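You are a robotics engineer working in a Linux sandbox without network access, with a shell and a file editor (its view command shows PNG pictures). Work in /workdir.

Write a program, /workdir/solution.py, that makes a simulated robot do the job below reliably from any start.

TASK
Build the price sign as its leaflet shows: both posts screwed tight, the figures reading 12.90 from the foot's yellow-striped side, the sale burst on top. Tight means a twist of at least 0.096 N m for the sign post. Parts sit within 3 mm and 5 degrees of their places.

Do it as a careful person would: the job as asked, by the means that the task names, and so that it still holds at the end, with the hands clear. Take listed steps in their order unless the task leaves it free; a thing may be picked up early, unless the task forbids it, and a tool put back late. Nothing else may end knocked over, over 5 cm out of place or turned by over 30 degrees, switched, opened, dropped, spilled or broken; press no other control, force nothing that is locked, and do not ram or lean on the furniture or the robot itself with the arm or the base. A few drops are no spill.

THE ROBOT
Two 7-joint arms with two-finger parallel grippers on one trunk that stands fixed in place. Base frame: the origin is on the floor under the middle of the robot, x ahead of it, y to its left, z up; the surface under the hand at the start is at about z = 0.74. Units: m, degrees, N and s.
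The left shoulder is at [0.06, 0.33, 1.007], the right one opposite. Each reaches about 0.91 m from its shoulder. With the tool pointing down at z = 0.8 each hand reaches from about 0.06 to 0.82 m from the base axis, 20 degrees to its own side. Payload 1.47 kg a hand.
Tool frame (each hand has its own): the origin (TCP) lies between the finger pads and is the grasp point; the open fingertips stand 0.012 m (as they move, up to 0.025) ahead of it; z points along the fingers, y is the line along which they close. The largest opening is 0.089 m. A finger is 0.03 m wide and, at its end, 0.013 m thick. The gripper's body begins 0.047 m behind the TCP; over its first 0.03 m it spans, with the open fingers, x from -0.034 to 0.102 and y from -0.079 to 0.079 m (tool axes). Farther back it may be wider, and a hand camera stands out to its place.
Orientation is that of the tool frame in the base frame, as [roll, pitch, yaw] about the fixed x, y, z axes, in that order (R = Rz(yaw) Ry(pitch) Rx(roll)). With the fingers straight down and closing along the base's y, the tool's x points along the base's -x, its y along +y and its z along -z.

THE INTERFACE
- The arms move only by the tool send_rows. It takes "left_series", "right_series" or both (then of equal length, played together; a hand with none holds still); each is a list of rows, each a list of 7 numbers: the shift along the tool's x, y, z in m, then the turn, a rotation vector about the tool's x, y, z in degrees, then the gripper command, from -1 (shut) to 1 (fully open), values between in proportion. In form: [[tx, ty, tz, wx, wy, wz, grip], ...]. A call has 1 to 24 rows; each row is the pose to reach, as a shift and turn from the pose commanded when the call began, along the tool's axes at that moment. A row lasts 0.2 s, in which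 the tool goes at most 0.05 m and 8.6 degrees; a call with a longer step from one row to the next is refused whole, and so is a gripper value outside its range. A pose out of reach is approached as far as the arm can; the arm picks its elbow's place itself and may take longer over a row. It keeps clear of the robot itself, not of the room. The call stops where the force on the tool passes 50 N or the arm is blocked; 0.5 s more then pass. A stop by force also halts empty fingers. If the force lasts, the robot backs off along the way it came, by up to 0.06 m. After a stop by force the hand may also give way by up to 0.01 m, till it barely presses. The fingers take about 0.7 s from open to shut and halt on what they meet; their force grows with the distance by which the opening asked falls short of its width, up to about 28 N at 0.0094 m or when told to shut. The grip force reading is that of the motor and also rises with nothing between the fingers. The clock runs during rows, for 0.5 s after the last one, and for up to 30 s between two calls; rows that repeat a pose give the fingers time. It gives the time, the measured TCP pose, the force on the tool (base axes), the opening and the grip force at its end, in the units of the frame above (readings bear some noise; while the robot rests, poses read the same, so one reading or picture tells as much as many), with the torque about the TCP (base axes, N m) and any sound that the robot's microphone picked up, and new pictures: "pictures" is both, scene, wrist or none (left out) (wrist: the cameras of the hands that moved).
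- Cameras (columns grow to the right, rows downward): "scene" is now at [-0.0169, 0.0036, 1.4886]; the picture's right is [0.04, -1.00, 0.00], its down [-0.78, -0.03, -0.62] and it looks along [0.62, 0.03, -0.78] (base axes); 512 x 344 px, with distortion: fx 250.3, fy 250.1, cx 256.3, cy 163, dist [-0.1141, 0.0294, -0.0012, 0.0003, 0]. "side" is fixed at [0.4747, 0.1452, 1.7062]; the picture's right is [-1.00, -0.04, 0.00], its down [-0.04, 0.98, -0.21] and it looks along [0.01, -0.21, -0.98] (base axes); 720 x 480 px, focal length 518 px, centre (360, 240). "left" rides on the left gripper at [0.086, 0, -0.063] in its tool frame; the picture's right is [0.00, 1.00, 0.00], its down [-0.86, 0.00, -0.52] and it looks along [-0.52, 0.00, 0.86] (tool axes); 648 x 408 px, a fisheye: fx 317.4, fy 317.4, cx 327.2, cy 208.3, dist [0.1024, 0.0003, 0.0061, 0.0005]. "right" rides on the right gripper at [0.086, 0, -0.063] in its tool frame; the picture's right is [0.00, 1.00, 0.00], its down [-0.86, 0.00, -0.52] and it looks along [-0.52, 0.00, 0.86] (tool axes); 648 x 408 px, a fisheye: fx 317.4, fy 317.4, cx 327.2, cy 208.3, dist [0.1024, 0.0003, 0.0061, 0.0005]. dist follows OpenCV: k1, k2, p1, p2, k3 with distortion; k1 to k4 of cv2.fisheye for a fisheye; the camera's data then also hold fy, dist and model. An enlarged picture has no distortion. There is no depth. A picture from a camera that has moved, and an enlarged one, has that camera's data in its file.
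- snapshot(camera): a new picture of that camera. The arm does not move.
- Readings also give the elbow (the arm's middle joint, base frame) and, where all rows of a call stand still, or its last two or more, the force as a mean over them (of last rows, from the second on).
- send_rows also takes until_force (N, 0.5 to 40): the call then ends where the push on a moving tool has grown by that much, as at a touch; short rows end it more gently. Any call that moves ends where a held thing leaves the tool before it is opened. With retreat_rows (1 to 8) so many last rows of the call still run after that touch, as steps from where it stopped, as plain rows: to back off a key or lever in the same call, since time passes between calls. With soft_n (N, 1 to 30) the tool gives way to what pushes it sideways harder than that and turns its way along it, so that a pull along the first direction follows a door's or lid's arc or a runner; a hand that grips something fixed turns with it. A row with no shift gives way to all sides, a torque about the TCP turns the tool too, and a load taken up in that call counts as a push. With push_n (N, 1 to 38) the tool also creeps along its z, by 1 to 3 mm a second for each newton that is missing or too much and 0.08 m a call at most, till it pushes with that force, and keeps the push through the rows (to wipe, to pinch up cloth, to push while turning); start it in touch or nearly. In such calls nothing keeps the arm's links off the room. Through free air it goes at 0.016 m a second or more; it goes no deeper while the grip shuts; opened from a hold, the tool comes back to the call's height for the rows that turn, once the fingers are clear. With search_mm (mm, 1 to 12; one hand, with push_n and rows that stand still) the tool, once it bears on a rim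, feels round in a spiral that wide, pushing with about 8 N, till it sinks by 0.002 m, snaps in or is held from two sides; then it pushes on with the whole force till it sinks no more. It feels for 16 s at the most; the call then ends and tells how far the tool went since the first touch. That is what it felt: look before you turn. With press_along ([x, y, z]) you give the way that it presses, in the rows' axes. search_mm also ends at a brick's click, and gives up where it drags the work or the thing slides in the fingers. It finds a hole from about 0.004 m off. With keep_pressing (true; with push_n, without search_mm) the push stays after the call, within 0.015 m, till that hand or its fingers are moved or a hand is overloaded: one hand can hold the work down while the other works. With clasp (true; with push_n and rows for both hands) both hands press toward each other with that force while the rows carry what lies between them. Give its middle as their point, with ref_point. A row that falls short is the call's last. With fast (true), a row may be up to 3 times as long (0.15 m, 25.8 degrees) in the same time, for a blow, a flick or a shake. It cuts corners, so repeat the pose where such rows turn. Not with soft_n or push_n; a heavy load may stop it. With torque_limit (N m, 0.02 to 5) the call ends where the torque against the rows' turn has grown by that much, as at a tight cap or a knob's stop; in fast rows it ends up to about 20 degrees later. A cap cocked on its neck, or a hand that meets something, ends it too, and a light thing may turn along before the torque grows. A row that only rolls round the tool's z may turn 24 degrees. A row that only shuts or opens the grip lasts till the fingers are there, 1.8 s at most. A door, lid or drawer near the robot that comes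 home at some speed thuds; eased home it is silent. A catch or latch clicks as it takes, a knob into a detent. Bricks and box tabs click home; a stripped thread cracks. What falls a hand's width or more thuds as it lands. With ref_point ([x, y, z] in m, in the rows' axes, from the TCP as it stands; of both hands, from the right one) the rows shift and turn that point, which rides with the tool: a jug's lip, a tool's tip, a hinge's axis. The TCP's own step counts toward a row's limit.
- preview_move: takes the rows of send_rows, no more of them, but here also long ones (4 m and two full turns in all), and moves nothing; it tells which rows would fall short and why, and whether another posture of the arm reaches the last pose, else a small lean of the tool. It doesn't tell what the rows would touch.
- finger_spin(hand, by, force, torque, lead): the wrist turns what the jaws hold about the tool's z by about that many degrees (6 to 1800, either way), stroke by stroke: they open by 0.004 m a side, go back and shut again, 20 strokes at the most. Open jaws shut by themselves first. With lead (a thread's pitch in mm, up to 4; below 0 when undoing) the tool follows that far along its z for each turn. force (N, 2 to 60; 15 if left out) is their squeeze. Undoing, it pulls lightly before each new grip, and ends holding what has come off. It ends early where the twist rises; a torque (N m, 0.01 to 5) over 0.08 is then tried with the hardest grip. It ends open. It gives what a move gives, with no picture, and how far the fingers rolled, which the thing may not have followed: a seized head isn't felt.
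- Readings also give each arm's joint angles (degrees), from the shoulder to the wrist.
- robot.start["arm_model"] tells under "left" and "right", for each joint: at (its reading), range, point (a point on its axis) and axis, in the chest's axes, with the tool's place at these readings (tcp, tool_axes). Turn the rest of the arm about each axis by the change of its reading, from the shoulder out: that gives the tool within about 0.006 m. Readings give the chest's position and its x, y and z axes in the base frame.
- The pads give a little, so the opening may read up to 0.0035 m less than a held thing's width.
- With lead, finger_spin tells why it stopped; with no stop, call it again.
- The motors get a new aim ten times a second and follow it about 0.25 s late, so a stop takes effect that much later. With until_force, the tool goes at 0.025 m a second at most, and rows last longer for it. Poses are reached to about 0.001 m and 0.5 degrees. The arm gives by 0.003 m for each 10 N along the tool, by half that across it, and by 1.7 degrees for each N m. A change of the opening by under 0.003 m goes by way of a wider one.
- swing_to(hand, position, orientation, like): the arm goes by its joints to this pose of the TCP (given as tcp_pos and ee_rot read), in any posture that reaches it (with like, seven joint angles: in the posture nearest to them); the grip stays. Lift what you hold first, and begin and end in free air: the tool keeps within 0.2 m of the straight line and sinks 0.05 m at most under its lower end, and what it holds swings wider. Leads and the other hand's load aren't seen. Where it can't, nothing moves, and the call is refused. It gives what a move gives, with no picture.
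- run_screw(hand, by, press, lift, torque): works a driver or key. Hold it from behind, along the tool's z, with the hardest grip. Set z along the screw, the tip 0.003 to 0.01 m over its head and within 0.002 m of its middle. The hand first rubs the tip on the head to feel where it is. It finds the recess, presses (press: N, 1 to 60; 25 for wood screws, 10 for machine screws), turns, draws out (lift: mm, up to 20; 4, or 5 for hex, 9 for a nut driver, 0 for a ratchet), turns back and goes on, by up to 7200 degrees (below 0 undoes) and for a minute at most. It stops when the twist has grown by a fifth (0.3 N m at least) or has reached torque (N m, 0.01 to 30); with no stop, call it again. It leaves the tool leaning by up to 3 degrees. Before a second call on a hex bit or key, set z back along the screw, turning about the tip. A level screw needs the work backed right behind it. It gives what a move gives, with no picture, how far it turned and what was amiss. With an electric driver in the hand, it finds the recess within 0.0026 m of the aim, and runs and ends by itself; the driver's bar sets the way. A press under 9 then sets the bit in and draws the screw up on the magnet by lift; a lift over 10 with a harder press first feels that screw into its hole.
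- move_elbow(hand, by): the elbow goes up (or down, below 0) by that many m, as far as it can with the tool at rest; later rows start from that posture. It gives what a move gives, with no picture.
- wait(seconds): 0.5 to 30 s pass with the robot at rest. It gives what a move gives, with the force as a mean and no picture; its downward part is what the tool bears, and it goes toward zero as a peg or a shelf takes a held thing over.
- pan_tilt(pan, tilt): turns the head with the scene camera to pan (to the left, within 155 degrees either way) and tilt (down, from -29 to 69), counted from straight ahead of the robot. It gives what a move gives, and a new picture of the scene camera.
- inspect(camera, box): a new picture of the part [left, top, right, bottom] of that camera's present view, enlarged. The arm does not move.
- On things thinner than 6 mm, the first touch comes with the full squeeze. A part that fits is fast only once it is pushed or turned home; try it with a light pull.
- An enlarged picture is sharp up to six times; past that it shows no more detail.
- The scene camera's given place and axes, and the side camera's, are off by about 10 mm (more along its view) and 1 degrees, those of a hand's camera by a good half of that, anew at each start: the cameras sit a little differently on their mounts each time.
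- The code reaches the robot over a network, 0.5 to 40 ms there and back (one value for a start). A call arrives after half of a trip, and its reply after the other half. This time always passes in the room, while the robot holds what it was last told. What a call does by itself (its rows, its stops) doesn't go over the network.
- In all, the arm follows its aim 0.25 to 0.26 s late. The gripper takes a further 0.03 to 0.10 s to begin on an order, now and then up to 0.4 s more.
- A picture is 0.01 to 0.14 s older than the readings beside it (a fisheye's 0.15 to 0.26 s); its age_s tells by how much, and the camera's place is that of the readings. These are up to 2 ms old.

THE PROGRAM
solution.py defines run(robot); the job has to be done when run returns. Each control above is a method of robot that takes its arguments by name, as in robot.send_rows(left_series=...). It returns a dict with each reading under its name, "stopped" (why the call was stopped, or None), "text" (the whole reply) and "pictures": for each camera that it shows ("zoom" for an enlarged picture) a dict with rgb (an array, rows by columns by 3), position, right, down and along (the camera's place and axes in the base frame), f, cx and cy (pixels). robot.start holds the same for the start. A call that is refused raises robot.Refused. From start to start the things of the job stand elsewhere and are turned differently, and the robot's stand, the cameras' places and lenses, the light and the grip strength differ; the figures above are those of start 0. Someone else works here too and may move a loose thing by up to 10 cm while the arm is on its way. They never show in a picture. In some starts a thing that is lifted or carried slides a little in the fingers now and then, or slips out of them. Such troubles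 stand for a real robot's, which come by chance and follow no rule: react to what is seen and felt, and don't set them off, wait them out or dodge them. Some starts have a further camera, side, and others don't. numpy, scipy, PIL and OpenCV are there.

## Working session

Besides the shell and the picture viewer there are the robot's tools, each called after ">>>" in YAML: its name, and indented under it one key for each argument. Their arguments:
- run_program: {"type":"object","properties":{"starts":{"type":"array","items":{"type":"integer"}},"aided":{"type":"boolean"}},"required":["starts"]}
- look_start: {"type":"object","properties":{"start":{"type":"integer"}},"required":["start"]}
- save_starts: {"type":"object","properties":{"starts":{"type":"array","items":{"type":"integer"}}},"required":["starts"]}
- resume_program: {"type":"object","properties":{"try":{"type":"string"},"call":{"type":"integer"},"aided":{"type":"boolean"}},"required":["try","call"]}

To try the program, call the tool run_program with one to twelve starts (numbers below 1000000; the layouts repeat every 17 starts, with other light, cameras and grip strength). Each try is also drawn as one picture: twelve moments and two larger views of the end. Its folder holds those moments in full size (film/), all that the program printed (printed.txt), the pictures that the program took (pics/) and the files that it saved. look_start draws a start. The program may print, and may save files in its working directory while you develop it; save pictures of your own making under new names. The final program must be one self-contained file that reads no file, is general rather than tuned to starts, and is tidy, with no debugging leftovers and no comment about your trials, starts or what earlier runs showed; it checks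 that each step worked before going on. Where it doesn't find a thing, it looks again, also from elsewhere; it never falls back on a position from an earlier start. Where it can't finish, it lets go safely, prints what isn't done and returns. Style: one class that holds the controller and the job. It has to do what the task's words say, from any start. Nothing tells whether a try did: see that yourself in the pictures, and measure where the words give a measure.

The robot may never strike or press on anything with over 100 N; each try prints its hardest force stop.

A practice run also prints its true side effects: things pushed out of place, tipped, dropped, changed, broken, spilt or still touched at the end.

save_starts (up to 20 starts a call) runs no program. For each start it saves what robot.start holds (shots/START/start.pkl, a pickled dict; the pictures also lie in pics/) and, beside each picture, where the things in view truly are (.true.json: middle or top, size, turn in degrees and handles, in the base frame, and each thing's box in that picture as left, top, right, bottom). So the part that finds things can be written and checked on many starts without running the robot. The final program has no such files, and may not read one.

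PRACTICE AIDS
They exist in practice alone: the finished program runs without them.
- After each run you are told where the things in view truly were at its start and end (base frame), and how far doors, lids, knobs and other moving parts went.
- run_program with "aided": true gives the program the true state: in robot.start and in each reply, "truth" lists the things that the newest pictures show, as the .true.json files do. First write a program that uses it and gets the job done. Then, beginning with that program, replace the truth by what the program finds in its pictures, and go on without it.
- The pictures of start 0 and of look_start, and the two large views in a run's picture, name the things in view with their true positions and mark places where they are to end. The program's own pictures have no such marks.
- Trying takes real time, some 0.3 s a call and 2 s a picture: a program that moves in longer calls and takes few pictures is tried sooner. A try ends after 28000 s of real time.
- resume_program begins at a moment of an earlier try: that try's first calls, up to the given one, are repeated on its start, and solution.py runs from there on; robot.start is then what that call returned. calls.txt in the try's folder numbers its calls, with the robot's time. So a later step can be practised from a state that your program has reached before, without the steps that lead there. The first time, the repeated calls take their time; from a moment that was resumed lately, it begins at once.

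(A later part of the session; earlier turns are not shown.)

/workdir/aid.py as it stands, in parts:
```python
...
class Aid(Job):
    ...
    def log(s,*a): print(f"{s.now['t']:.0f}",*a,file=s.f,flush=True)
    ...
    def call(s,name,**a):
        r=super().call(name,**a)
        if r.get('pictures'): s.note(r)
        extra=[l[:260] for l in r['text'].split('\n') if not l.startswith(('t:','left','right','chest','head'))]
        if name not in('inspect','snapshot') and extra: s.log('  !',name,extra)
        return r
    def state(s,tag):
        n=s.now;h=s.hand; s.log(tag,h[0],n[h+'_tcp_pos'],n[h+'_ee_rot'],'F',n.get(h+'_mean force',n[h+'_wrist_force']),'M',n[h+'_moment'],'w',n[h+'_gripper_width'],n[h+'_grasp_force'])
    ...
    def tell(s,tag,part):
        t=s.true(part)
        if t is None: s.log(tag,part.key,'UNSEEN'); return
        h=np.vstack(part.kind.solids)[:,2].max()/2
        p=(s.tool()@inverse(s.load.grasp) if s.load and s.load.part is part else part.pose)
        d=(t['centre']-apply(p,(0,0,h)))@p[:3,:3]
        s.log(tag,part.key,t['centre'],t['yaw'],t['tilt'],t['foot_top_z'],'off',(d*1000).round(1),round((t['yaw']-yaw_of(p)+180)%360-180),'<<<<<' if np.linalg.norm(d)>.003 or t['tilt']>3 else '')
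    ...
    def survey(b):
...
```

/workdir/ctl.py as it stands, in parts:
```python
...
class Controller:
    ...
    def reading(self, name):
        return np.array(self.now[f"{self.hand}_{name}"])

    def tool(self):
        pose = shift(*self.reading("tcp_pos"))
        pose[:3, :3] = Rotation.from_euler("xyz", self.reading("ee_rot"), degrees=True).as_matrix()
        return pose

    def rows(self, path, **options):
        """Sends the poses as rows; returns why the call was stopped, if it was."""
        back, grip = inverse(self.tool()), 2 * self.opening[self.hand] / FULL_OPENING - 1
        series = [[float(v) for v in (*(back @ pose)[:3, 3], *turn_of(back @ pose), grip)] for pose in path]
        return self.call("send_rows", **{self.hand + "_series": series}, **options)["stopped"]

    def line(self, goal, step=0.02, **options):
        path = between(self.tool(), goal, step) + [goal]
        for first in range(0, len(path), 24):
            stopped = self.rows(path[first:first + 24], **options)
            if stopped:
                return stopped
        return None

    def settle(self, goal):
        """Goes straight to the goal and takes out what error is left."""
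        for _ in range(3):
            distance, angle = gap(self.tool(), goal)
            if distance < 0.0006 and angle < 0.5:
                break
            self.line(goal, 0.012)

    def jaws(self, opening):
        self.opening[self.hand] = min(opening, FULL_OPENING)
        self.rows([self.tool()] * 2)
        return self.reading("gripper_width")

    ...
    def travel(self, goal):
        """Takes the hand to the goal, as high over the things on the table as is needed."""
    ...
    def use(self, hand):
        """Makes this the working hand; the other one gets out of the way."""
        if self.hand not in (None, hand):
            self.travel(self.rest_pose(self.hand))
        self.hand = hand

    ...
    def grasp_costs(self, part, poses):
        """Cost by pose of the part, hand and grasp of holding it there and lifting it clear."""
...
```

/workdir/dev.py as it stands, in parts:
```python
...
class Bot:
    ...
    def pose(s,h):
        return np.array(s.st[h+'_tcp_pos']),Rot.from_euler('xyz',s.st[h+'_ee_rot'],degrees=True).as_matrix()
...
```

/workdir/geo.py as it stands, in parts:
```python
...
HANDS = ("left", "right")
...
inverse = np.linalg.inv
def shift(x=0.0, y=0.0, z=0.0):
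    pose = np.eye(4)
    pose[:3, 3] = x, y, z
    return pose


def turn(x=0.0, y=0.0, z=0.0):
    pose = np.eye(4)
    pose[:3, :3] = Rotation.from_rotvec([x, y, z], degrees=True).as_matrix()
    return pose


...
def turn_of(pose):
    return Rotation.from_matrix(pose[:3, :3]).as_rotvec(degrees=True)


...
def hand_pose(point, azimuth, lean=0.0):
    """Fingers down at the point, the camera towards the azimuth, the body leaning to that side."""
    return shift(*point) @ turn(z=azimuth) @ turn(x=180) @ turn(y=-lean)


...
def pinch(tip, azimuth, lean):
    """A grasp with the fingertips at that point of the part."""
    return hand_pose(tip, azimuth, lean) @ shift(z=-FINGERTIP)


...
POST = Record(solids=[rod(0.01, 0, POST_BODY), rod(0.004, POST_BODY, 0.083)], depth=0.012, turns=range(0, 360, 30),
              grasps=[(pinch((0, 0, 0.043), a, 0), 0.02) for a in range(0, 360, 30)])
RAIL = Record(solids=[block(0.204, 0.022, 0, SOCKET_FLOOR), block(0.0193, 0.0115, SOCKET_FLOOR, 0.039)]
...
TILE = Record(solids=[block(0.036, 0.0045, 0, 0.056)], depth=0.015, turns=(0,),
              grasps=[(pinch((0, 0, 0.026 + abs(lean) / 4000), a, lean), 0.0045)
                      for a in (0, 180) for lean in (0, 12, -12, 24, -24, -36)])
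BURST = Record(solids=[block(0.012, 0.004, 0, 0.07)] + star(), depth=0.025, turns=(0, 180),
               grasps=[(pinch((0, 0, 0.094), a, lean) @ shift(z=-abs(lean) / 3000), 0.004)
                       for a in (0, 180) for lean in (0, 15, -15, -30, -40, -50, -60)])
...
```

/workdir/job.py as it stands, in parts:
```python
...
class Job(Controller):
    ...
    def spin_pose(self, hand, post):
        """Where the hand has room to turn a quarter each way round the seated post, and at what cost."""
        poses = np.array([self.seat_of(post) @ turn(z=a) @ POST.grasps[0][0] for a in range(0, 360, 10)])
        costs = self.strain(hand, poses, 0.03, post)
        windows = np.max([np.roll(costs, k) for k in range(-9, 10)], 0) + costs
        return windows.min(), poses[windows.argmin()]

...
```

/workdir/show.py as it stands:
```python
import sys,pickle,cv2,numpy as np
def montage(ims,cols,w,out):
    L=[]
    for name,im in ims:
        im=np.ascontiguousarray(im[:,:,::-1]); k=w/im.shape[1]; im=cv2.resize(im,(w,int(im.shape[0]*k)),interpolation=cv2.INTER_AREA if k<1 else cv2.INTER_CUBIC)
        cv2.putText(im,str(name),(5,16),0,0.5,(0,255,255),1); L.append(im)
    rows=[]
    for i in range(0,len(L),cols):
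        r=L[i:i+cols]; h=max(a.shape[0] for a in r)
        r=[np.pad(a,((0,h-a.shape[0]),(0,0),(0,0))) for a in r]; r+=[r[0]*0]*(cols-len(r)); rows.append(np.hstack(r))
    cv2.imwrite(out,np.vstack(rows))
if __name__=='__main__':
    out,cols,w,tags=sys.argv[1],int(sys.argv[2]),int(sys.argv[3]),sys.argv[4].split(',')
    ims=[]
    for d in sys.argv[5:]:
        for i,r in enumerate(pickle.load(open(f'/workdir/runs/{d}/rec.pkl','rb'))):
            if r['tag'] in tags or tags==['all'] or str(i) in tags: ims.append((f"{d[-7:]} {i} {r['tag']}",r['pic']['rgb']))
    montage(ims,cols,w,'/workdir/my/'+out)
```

View /workdir/my/b.png

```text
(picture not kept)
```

```bash
cd /workdir; python3 show.py a.png 6 320 pick,lifted,hover 012_start41
```

```text
(no output)
```

View /workdir/my/a.png

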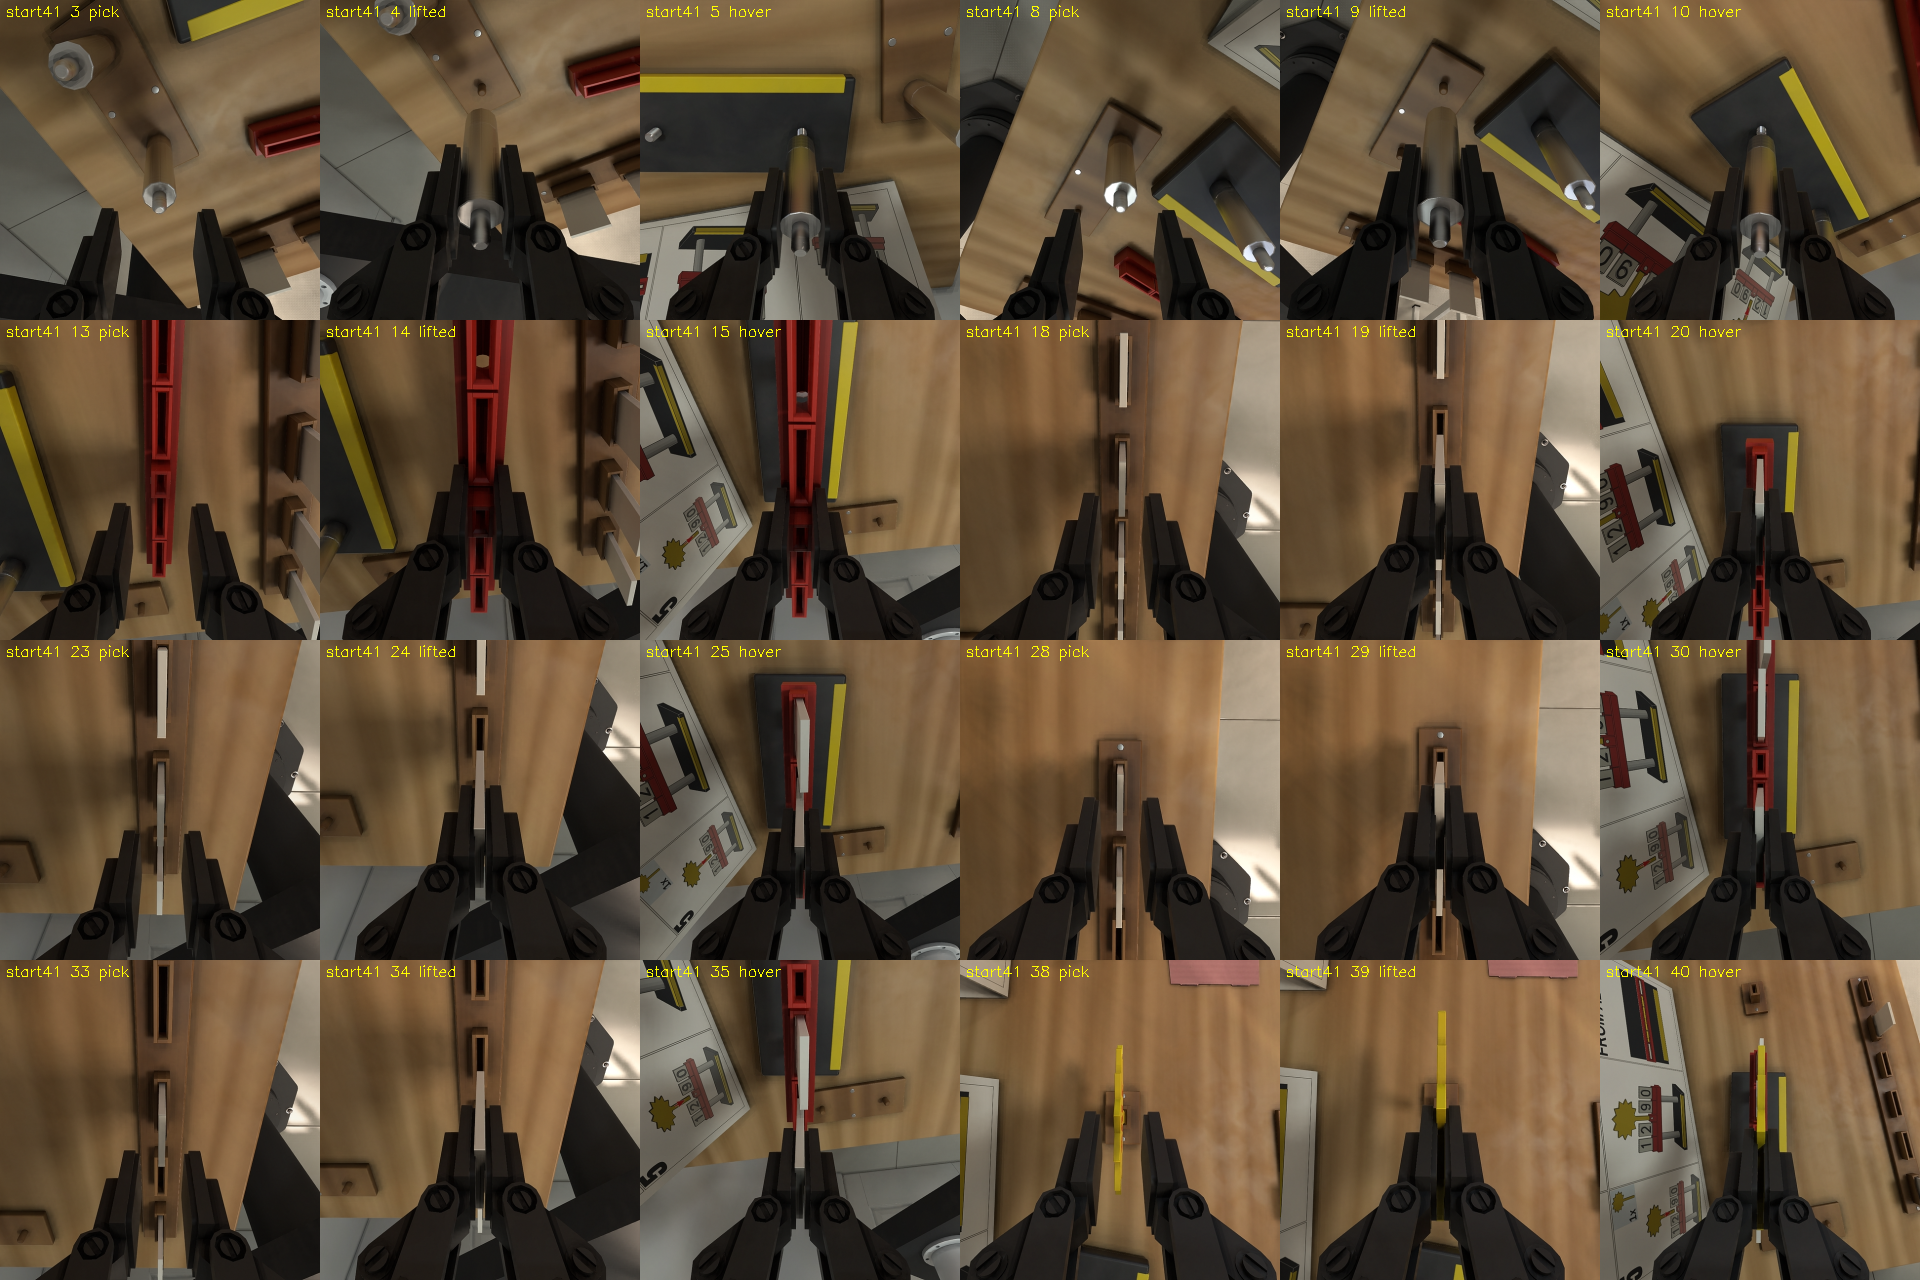

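```bash
cd /workdir; python3 - <<'E'
s=open('geo.py').read()
s=s.replace("pinch((0, 0, 0.043), a, 0), 0.02)","pinch((0, 0, 0.02), a, 0), 0.02)").replace("0.026 + abs(lean) / 4000","0.0185 + abs(lean) / 4000")
s=s.replace("(pinch((0, 0, 0.094), a, lean) @ shift(z=-abs(lean) / 3000), 0.004)","(pinch((0, 0, 0.094), a, lean) @ shift(z=0.02 - abs(lean) / 2000), 0.004)")
open('geo.py','w').write(s)
s=open('job.py').read()
s=s.replace("turn(z=a) @ POST.grasps[0][0] for","pinch((0, 0, 0.043), a, 0) for")
open('job.py','w').write(s)
E
cat > solution.py <<'E'
import sys,os; sys.path.insert(0,'/workdir')
from aid import *
def run(robot):
    s=Aid(robot); s.survey()
    if os.getcwd().endswith('start0'):
        s.use('left'); g=hand_pose((.55,.1,.92),-45); s.travel(g)
        def e(tag): s.log(tag,((s.tool()[:3,3]-g[:3,3])*1000).round(1),turn_of(inverse(g)@s.tool()).round(1),s.reading('joint angles'))
        z=lambda x,y,zz,n=2:s.call('send_rows',left_series=[[x,y,zz,0,0,0,1]]*n)
        e('swing')
        for i in range(4): z(0,0,0); e('zero')
        s.call('wait',seconds=3); e('wait')
        for d in(1,1,1,1,-1,-1,-1,-1): z(d*.0005,0,0); e(f'x{d}')
        for d in(1,1,1,-1,-1,-1): z(0,0,d*.002); e(f'z{d}')
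        for d in(1,-1,1,-1): z(0,0,d*.02); e(f'Z{d}')
        for d in(1,-1,1,-1): z(0,0,d*.02,6); e(f'Zlong{d}')
        for d in(1,-1,1,-1):
            s.call('send_rows',left_series=[[0,0,d*.002*k,0,0,0,1] for k in range(1,11)],until_force=3); e(f'Zforce{d}')
        return
    for part in (s.posts[0],s.posts[1],s.tiles['1'],s.tiles['9'],s.burst,s.tiles['0'],s.posts[0],s.tiles['1'],s.posts[1],s.burst):
        c=s.grasp_costs(part,[part.pose])[0]; h,g=np.unravel_index(c.argmin(),c.shape); G,w=part.kind.grasps[g]
        s.use(HANDS[h]); s.jaws(w+.016); at=part.pose@G
        s.travel(shift(z=.07)@at); s.line(at); s.settle(at); s.jaws(0); s.load=Record(part=part,grasp=inverse(part.pose)@s.tool())
        s.line(shift(z=.07)@at,.01); s.call('snapshot',camera=s.hand); s.tell('lifted',part)
        s.line(shift(-.06,0,.1)@at,.01); s.line(shift(z=.07)@at,.01); s.call('snapshot',camera=s.hand); s.tell('carried',part); s.state('w')
        s.load=None
        if s.reading('gripper_width')<.002: s.log('LOST'); s.jaws(.02); continue
        s.settle(shift(z=.05)@at); s.line(shift(z=-.003)@at,.003,until_force=3); s.log('touch',round(1000*(s.tool()[2,3]-at[2,3]),1))
        if s.tool()[2,3]-at[2,3]>.002:
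            s.rows([s.tool()]*2,push_n=5,search_mm=3,press_along=(-s.tool()[2,:3]).tolist()); s.log('searched',round(1000*(s.tool()[2,3]-at[2,3]),1))
        s.jaws(w+.016); s.line(shift(z=.07)@at)
E
```

```text
(no output)
```

>>> run_program:
  starts: [0,38,39,43,45]
  aided: true

```text
start 0: the program ran to its end; ended at 53 s after 41 calls; force stops 0; side effects: none; picture: runs/013_start0/film.png
truly, at the start (base frame, m): sign foot middle [0.521, 0.07, 0.754], turned 167.0 degrees; figure rail middle [0.541, -0.136, 0.759], turned -46.0 degrees; figure one tile middle [0.412, -0.078, 0.776], turned -45.0 degrees; figure two tile middle [0.554, -0.22, 0.776], turned -45.0 degrees; figure nine tile middle [0.365, -0.03, 0.776], turned -45.0 degrees; figure zero tile middle [0.46, -0.125, 0.776], turned -45.0 degrees; sale burst middle [0.714, -0.099, 0.812], turned -45.0 degrees; sign post middle [0.401, 0.139, 0.789], turned -45.0 degrees; sign post middle [0.457, 0.196, 0.789], turned -45.0 degrees; figure seven tile middle [0.507, -0.172, 0.776], turned -45.0 degrees; figure five tile middle [0.318, 0.017, 0.776], turned -45.0 degrees; price sign leaflet middle [0.727, 0.207, 0.873], turned -47.0 degrees
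truly, at the end (base frame, m): sign foot middle [0.521, 0.07, 0.754], turned 167.0 degrees; figure rail middle [0.541, -0.136, 0.759], turned -46.0 degrees; figure one tile middle [0.412, -0.078, 0.776], turned -45.0 degrees; figure two tile middle [0.554, -0.22, 0.776], turned -45.0 degrees; figure nine tile middle [0.365, -0.03, 0.776], turned -45.0 degrees; figure zero tile middle [0.46, -0.125, 0.776], turned -45.0 degrees; sale burst middle [0.714, -0.099, 0.812], turned -45.0 degrees; sign post middle [0.401, 0.139, 0.789], turned -45.0 degrees; sign post middle [0.457, 0.196, 0.789], turned -45.0 degrees; price sign leaflet middle [0.727, 0.207, 0.873], turned -47.0 degrees; figure five tile middle [0.318, 0.017, 0.776], turned -45.0 degrees; figure seven tile middle [0.507, -0.172, 0.776], turned -45.0 degrees

start 38: the program ran to its end; ended at 335 s after 188 calls; force stops 0; side effects: none; picture: runs/013_start38/film.png
truly, at the start (base frame, m): sign foot middle [0.709, 0.167, 0.754], turned -37.0 degrees; figure rail middle [0.699, -0.025, 0.759], turned -67.0 degrees; figure one tile middle [0.554, -0.007, 0.776], turned -45.0 degrees; figure two tile middle [0.696, -0.149, 0.776], turned -45.0 degrees; figure nine tile middle [0.506, 0.04, 0.776], turned -45.0 degrees; figure zero tile middle [0.601, -0.054, 0.776], turned -45.0 degrees; sale burst middle [0.855, -0.029, 0.812], turned -45.0 degrees; sign post middle [0.542, 0.21, 0.789], turned -45.0 degrees; sign post middle [0.599, 0.267, 0.789], turned -45.0 degrees; figure five tile middle [0.459, 0.088, 0.776], turned -45.0 degrees; figure seven tile middle [0.648, -0.102, 0.776], turned -45.0 degrees
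truly, at the end (base frame, m): sign foot middle [0.709, 0.167, 0.754], turned -37.0 degrees; figure rail middle [0.699, -0.025, 0.759], turned -67.0 degrees; figure one tile middle [0.554, -0.006, 0.776], turned -45.0 degrees; figure two tile middle [0.696, -0.149, 0.776], turned -45.0 degrees; figure nine tile middle [0.497, 0.005, 0.758], turned 51.0 degrees; figure zero tile middle [0.601, -0.056, 0.776], turned -45.0 degrees; sale burst middle [0.766, -0.102, 0.742], turned -33.0 degrees; sign post middle [0.542, 0.21, 0.789], turned -48.0 degrees; sign post middle [0.599, 0.267, 0.789], turned -48.0 degrees; figure seven tile middle [0.648, -0.102, 0.776], turned -45.0 degrees; price sign leaflet middle [0.865, 0.273, 0.873], turned -47.0 degrees; pink tray left inner wall middle [0.906, -0.246, 0.741], turned to 0.0 degrees (shut 90.0, open 0.0); pink tray left wall top middle [0.924, -0.264, 0.741], turned to 0.0 degrees (shut 90.0, open 0.0); pink tray left back ear middle [1.001, -0.223, 0.741], turned to 0.0 degrees (shut 90.0, open 0.0); swab box middle [1.087, -0.172, 0.758], turned 49.0 degrees; pink tray left outer wall middle [0.942, -0.282, 0.741], turned to 0.0 degrees (shut 90.0, open 0.0)
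truly, parts that move: pink tray left inner wall turns from 90 (shut) to 0 (open) degrees: 0 at the start, 0 to 0 on the way, 0 at the end; pink tray left back ear turns from 90 (shut) to 0 (open) degrees: 0 at the start, 0 to 0 on the way, 0 at the end; pink tray left wall top turns from 90 (shut) to 0 (open) degrees: 0 at the start, 0 to 0 on the way, 0 at the end; pink tray left outer wall turns from 90 (shut) to 0 (open) degrees: 0 at the start, 0 to 0 on the way, 0 at the end; pink tray left front ear turns from 90 (shut) to 0 (open) degrees: 0 at the start, 0 to 0 on the way, 0 at the end

start 39: the program ran to its end; ended at 286 s after 187 calls; force stops 0; side effects: none; picture: runs/013_start39/film.png
truly, at the start (base frame, m): sign foot middle [0.633, 0.057, 0.754], turned 105.0 degrees; figure rail middle [0.537, -0.015, 0.759], turned 136.0 degrees; figure one tile middle [0.483, -0.078, 0.776], turned -45.0 degrees; figure two tile middle [0.625, -0.22, 0.776], turned -45.0 degrees; figure nine tile middle [0.436, -0.03, 0.776], turned -45.0 degrees; figure zero tile middle [0.53, -0.125, 0.776], turned -45.0 degrees; sale burst middle [0.784, -0.099, 0.812], turned -45.0 degrees; sign post middle [0.472, 0.139, 0.789], turned -45.0 degrees; sign post middle [0.528, 0.196, 0.789], turned -45.0 degrees; figure seven tile middle [0.578, -0.172, 0.776], turned -45.0 degrees; figure five tile middle [0.388, 0.017, 0.776], turned -45.0 degrees
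truly, at the end (base frame, m): sign foot middle [0.633, 0.057, 0.754], turned 105.0 degrees; figure rail middle [0.537, -0.015, 0.759], turned 136.0 degrees; figure one tile middle [0.483, -0.078, 0.776], turned -45.0 degrees; figure two tile middle [0.625, -0.22, 0.776], turned -45.0 degrees; figure nine tile middle [0.436, -0.031, 0.776], turned -45.0 degrees; figure zero tile middle [0.53, -0.126, 0.776], turned -45.0 degrees; sale burst middle [0.783, -0.102, 0.812], turned -45.0 degrees; sign post middle [0.471, 0.139, 0.789], turned -45.0 degrees; sign post middle [0.528, 0.195, 0.789], turned -44.0 degrees; figure seven tile middle [0.578, -0.172, 0.776], turned -45.0 degrees; price sign leaflet middle [0.842, 0.168, 0.873], turned -45.0 degrees; pink tray left inner wall middle [0.835, -0.316, 0.741], turned to 0.0 degrees (shut 90.0, open 0.0); pink tray left back ear middle [0.93, -0.293, 0.741], turned to 0.0 degrees (shut 90.0, open 0.0); pink tray left wall top middle [0.853, -0.334, 0.741], turned to 0.0 degrees (shut 90.0, open 0.0); swab box middle [1.016, -0.243, 0.758], turned 49.0 degrees; pink tray left outer wall middle [0.872, -0.353, 0.741], turned to 0.0 degrees (shut 90.0, open 0.0)
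truly, parts that move: pink tray left inner wall turns from 90 (shut) to 0 (open) degrees: 0 at the start, 0 to 0 on the way, 0 at the end; pink tray left back ear turns from 90 (shut) to 0 (open) degrees: 0 at the start, 0 to 0 on the way, 0 at the end; pink tray left wall top turns from 90 (shut) to 0 (open) degrees: 0 at the start, 0 to 0 on the way, 0 at the end; pink tray left outer wall turns from 90 (shut) to 0 (open) degrees: 0 at the start, 0 to 0 on the way, 0 at the end; pink tray left front ear turns from 90 (shut) to 0 (open) degrees: 0 at the start, 0 to 0 on the way, 0 at the end

start 43: the program ran to its end; ended at 317 s after 193 calls; force stops 0; side effects: none; picture: runs/013_start43/film.png
truly, at the start (base frame, m): sign foot middle [0.52, 0.064, 0.754], turned 54.0 degrees; figure rail middle [0.708, -0.154, 0.759], turned -41.0 degrees; figure one tile middle [0.483, -0.078, 0.776], turned -45.0 degrees; figure two tile middle [0.625, -0.22, 0.776], turned -45.0 degrees; figure nine tile middle [0.436, -0.03, 0.776], turned -45.0 degrees; figure zero tile middle [0.53, -0.125, 0.776], turned -45.0 degrees; sale burst middle [0.784, -0.099, 0.812], turned -45.0 degrees; sign post middle [0.472, 0.139, 0.789], turned -45.0 degrees; sign post middle [0.528, 0.196, 0.789], turned -45.0 degrees; figure five tile middle [0.388, 0.017, 0.776], turned -45.0 degrees; figure seven tile middle [0.578, -0.172, 0.776], turned -45.0 degrees; price sign leaflet middle [0.753, 0.186, 0.873], turned -52.0 degrees
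truly, at the end (base frame, m): sign foot middle [0.52, 0.064, 0.754], turned 54.0 degrees; figure rail middle [0.708, -0.154, 0.759], turned -41.0 degrees; figure one tile middle [0.483, -0.078, 0.776], turned -45.0 degrees; figure two tile middle [0.625, -0.22, 0.776], turned -45.0 degrees; figure nine tile middle [0.435, -0.03, 0.776], turned -45.0 degrees; figure zero tile middle [0.531, -0.125, 0.776], turned -45.0 degrees; sale burst middle [0.892, -0.212, 0.804], turned 136.0 degrees; sign post middle [0.472, 0.139, 0.789], turned -41.0 degrees; sign post middle [0.529, 0.195, 0.789], turned -45.0 degrees; figure seven tile middle [0.578, -0.172, 0.776], turned -45.0 degrees; price sign leaflet middle [0.753, 0.186, 0.873], turned -52.0 degrees; pink tray left inner wall middle [0.835, -0.316, 0.741], turned to 0.0 degrees (shut 90.0, open 0.0); pink tray left back ear middle [0.93, -0.293, 0.741], turned to 0.0 degrees (shut 90.0, open 0.0); pink tray left wall top middle [0.853, -0.334, 0.741], turned to 0.0 degrees (shut 90.0, open 0.0); swab box middle [1.016, -0.243, 0.758], turned 49.0 degrees; pink tray left outer wall middle [0.872, -0.353, 0.741], turned to 0.0 degrees (shut 90.0, open 0.0)
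truly, parts that move: pink tray left inner wall turns from 90 (shut) to 0 (open) degrees: 0 at the start, 0 to 0 on the way, 0 at the end; pink tray left back ear turns from 90 (shut) to 0 (open) degrees: 0 at the start, 0 to 0 on the way, 0 at the end; pink tray left wall top turns from 90 (shut) to 0 (open) degrees: 0 at the start, 0 to 0 on the way, 0 at the end; pink tray left outer wall turns from 90 (shut) to 0 (open) degrees: 0 at the start, 0 to 0 on the way, 0 at the end; pink tray left front ear turns from 90 (shut) to 0 (open) degrees: 0 at the start, 0 to 0 on the way, 0 at the end

start 45: the program ran to its end; ended at 315 s after 193 calls; force stops 0; side effects: none; picture: runs/013_start45/film.png
truly, at the start (base frame, m): sign foot middle [0.689, 0.127, 0.754], turned 142.0 degrees; figure rail middle [0.645, 0.013, 0.759], turned 125.0 degrees; figure one tile middle [0.518, -0.042, 0.776], turned -45.0 degrees; figure two tile middle [0.661, -0.184, 0.776], turned -45.0 degrees; figure nine tile middle [0.471, 0.005, 0.776], turned -45.0 degrees; figure zero tile middle [0.566, -0.09, 0.776], turned -45.0 degrees; sale burst middle [0.82, -0.064, 0.812], turned -45.0 degrees; sign post middle [0.507, 0.175, 0.789], turned -45.0 degrees; sign post middle [0.564, 0.231, 0.789], turned -45.0 degrees; figure five tile middle [0.424, 0.052, 0.776], turned -45.0 degrees; figure seven tile middle [0.613, -0.137, 0.776], turned -45.0 degrees
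truly, at the end (base frame, m): sign foot middle [0.689, 0.127, 0.754], turned 142.0 degrees; figure rail middle [0.645, 0.013, 0.759], turned 125.0 degrees; figure one tile middle [0.518, -0.042, 0.776], turned -45.0 degrees; figure two tile middle [0.661, -0.184, 0.776], turned -45.0 degrees; figure nine tile middle [0.47, 0.004, 0.776], turned -45.0 degrees; figure zero tile middle [0.564, -0.09, 0.776], turned -45.0 degrees; sale burst middle [0.819, -0.066, 0.812], turned -43.0 degrees; sign post middle [0.507, 0.174, 0.789], turned -46.0 degrees; sign post middle [0.564, 0.232, 0.789], turned -44.0 degrees; figure seven tile middle [0.613, -0.137, 0.776], turned -45.0 degrees; pink tray left inner wall middle [0.871, -0.281, 0.741], turned to 0.0 degrees (shut 90.0, open 0.0); pink tray left wall top middle [0.889, -0.299, 0.741], turned to 0.0 degrees (shut 90.0, open 0.0); pink tray left back ear middle [0.965, -0.258, 0.741], turned to 0.0 degrees (shut 90.0, open 0.0); price sign leaflet middle [0.818, 0.273, 0.873], turned -42.0 degrees; swab box middle [1.051, -0.207, 0.758], turned 49.0 degrees; pink tray left outer wall middle [0.907, -0.317, 0.741], turned to 0.0 degrees (shut 90.0, open 0.0)
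truly, parts that move: pink tray left inner wall turns from 90 (shut) to 0 (open) degrees: 0 at the start, 0 to 0 on the way, 0 at the end; pink tray left back ear turns from 90 (shut) to 0 (open) degrees: 0 at the start, 0 to 0 on the way, 0 at the end; pink tray left wall top turns from 90 (shut) to 0 (open) degrees: 0 at the start, 0 to 0 on the way, 0 at the end; pink tray left outer wall turns from 90 (shut) to 0 (open) degrees: 0 at the start, 0 to 0 on the way, 0 at the end; pink tray left front ear turns from 90 (shut) to 0 (open) degrees: 0 at the start, 0 to 0 on the way, 0 at the end
```

```bash
cd /workdir; cat runs/013_start0/log.txt | cut -c1-110; for d in runs/013_start[34]*; do echo "== $d"; grep -h -E "<<<|MOVED|LOST|UNSEEN|sound|left the|searched" $d/log.txt | cut -c1-130; done
```

```text
6 travel (0, 0) 0.328
8 travel (0, 0) 0.125
12 swing [-0.3  0.2  0.2] [-0.1 -0.   0.1] [ 38.6  16.4 -14.9 104.6   5.   59.6 -23.4]
13 zero [-0.3  0.2  0.2] [-0.1 -0.   0.1] [ 38.6  16.4 -14.9 104.6   5.   59.6 -23.4]
14 zero [-0.3  0.2  0.2] [-0.1 -0.   0.1] [ 38.6  16.4 -14.9 104.6   5.   59.6 -23.4]
15 zero [-0.4  0.2  0.2] [-0.1 -0.   0.1] [ 38.6  16.4 -14.9 104.6   5.   59.6 -23.4]
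16 zero [-0.4  0.2  0.2] [-0.1 -0.   0.1] [ 38.6  16.4 -14.9 104.6   5.   59.6 -23.4]
19 wait [-0.3  0.2  0.2] [-0.1 -0.   0.1] [ 38.6  16.4 -14.9 104.6   5.   59.6 -23.4]
20 x1 [0.7 0.  0.1] [-0.1 -0.   0.1] [ 38.5  16.6 -14.9 104.4   5.   59.7 -23.5]
21 x1 [0.6 0.  0.1] [-0.1 -0.   0.1] [ 38.5  16.6 -14.9 104.4   5.   59.7 -23.5]
22 x1 [ 1.5 -0.9 -0.1] [-0.1 -0.   0.1] [ 38.5  16.8 -14.9 104.1   5.1  59.8 -23.5]
23 x1 [ 1.5 -0.9 -0.1] [-0.1 -0.   0.1] [ 38.5  16.8 -14.9 104.1   5.1  59.8 -23.5]
24 x-1 [ 1.5 -0.9 -0.1] [-0.1 -0.   0.1] [ 38.5  16.8 -14.9 104.1   5.1  59.8 -23.5]
25 x-1 [ 0.6 -1.   0. ] [-0.1 -0.   0.1] [ 38.5  16.6 -14.9 104.3   5.   59.7 -23.4]
26 x-1 [ 0.7 -0.9  0. ] [-0.1 -0.   0.1] [ 38.5  16.6 -14.9 104.3   5.   59.7 -23.4]
26 x-1 [-0.4  0.1  0.1] [-0.1 -0.   0.1] [ 38.5  16.4 -14.9 104.6   5.   59.6 -23.4]
27 z1 [-0.4 -0.1 -2.2] [-0.1 -0.   0.1] [ 38.5  16.6 -14.9 104.8   5.   59.3 -23.4]
28 z1 [-0.2  0.  -4. ] [-0.1 -0.   0.1] [ 38.5  16.7 -14.8 105.    5.1  59.1 -23.5]
29 z1 [-0.2  0.1 -6.3] [-0.1 -0.   0.1] [ 38.4  16.9 -14.8 105.1   5.1  58.8 -23.5]
30 z-1 [ 0.1  0.  -3.8] [-0.1 -0.   0.1] [ 38.4  16.7 -14.8 104.9   5.1  59.  -23.5]
31 z-1 [ 0.1 -0.3 -2. ] [-0.1 -0.   0.1] [ 38.4  16.6 -14.8 104.7   5.   59.3 -23.4]
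32 z-1 [ 0.  -0.1  0.1] [-0.1 -0.   0.1] [ 38.4  16.5 -14.8 104.5   5.   59.6 -23.4]
33 Z1 [ -0.1   0.2 -20. ] [-0.2 -0.   0.1] [ 41.   18.  -17.6 106.2   6.6  56.8 -24.5]
34 Z-1 [-0.5  0.4  0. ] [-0.1 -0.   0.1] [ 41.   16.6 -17.7 104.6   5.9  59.7 -24.1]
35 Z1 [ -0.7   0.5 -20. ] [-0.2 -0.   0.1] [ 40.7  17.9 -17.3 106.3   6.4  56.8 -24.4]
36 Z-1 [-0.1  0.4  0.2] [-0.1 -0.   0.1] [ 40.6  16.6 -17.3 104.6   5.8  59.7 -24. ]
38 Zlong1 [ -0.3   0.7 -19.9] [-0.1 -0.   0.1] [ 40.3  17.9 -16.9 106.2   6.3  56.8 -24.4]
39 Zlong-1 [-0.1  0.6 -0.4] [-0.1 -0.   0.1] [ 40.3  16.6 -16.9 104.6   5.7  59.6 -24. ]
41 Zlong1 [ -0.2   0.4 -19.9] [-0.1 -0.   0.1] [ 40.   17.9 -16.6 106.2   6.2  56.8 -24.3]
43 Zlong-1 [-0.2  0.5 -0.2] [-0.1 -0.   0.1] [ 40.   16.5 -16.6 104.7   5.5  59.6 -23.8]
45 Zforce1 [ -0.3  -0.2 -20.4] [-0.2 -0.   0.1] [ 39.7  17.9 -16.2 106.2   6.   56.8 -24.1]
48 Zforce-1 [ 0.   0.1 -0.1] [-0.1 -0.   0.1] [ 39.7  16.6 -16.2 104.5   5.4  59.7 -23.7]
50 Zforce1 [  0.1  -0.1 -20.5] [-0.2 -0.   0.1] [ 39.4  18.  -15.8 106.1   5.9  56.8 -24.1]
53 Zforce-1 [ 0.3 -0.3  0.1] [-0.1 -0.   0.1] [ 39.4  16.6 -15.8 104.4   5.3  59.7 -23.7]
== runs/013_start38
54   ! send_rows ['stopped in row 9 (left hand): the held thing left the tool; the commanded pose is now the measured one']
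54 lifted post [0.599, 0.266, 0.789] -41.0 0 [0.748, 0.831] off [  0.7   1.3 -67.6] 4 <<<<<
58 carried post [0.599, 0.266, 0.789] -41.0 0 [0.748, 0.831] off [ -0.3  -1.4 -72. ] 4 <<<<<
58 LOST
102   ! send_rows ['heard: thud', 'stopped in row 8 (left hand): the held thing left the tool; the commanded pose is now the measu
102 carried nine [0.497, 0.005, 0.758] 51.0 90 [0.74, 0.776] off [ 23.4 -28.  -90.9] 96 <<<<<
102 LOST
144 searched -0.7
189 searched 0.1
205 lifted post [0.543, 0.21, 0.84] -48.0 0 [0.798, 0.882] off [  0.4   0.7 -19.8] -2 <<<<<
209 carried post [0.542, 0.21, 0.84] -48.0 0 [0.799, 0.882] off [  0.4  -0.1 -20.1] -3 <<<<<
221 searched 19.6
242 carried one [0.554, -0.006, 0.841] -45.0 1 [0.813, 0.869] off [-0.4  0.2 -4.8] 0 <<<<<
266 searched 5.1
284 lifted post [0.602, 0.267, 0.844] -48.0 2 [0.802, 0.886] off [  0.9   1.3 -16.7] -4 <<<<<
288 carried post [0.601, 0.266, 0.844] -48.0 1 [0.802, 0.886] off [  0.7   0.9 -16.8] -4 <<<<<
312 searched 16.2
333 carried burst [0.765, -0.102, 0.746] -33.0 93 [0.74, 0.753] off [ -12.6 -116.5 -135.4] 12 <<<<<
333 LOST
== runs/013_start39
100 searched 3.1
176 searched -0.1
272 carried burst [0.784, -0.099, 0.876] -45.0 1 [0.811, 0.942] off [ 0.6 -0.6 -5.5] 1 <<<<<
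283 searched 5.5
== runs/013_start43
23   ! send_rows ['stopped in row 8 (left hand): the held thing left the tool; the commanded pose is now the measured one']
23 lifted post [0.472, 0.139, 0.789] -41.0 0 [0.748, 0.831] off [ -0.5   1.4 -69.6] 4 <<<<<
27 carried post [0.472, 0.139, 0.789] -41.0 0 [0.748, 0.831] off [  1.5   0.4 -69.9] 4 <<<<<
27 LOST
98 carried nine [0.435, -0.031, 0.841] -45.0 2 [0.812, 0.869] off [-0.  -0.  -3.7] 0 <<<<<
121 searched 5.6
138 lifted burst [0.784, -0.097, 0.861] -44.0 6 [0.791, 0.931] off [ -1.1  -1.  -21.6] 1 <<<<<
142 carried burst [0.783, -0.099, 0.859] -45.0 6 [0.79, 0.929] off [ -0.9  -1.7 -22.1] 0 <<<<<
162 searched 44.8
219 searched 0.6
248 searched -0.5
294 searched -0.1
312 lifted burst [0.892, -0.212, 0.804] 136.0 171 [0.731, 0.876] off [155.4  -4.9 -77.7] -179 <<<<<
316 carried burst [0.892, -0.212, 0.804] 136.0 171 [0.731, 0.876] off [156.3  -4.3 -77.5] -179 <<<<<
316 LOST
== runs/013_start45
39 searched 0.1
83 lifted one [0.518, -0.043, 0.821] -45.0 1 [0.793, 0.85] off [ -1.    0.2 -23.4] 0 <<<<<
87 carried one [0.518, -0.042, 0.822] -45.0 1 [0.793, 0.85] off [ -0.9   0.8 -22.8] 0 <<<<<
109 searched 22.9
137 searched 0.2
266 searched 0.2
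312 searched -0.9
```

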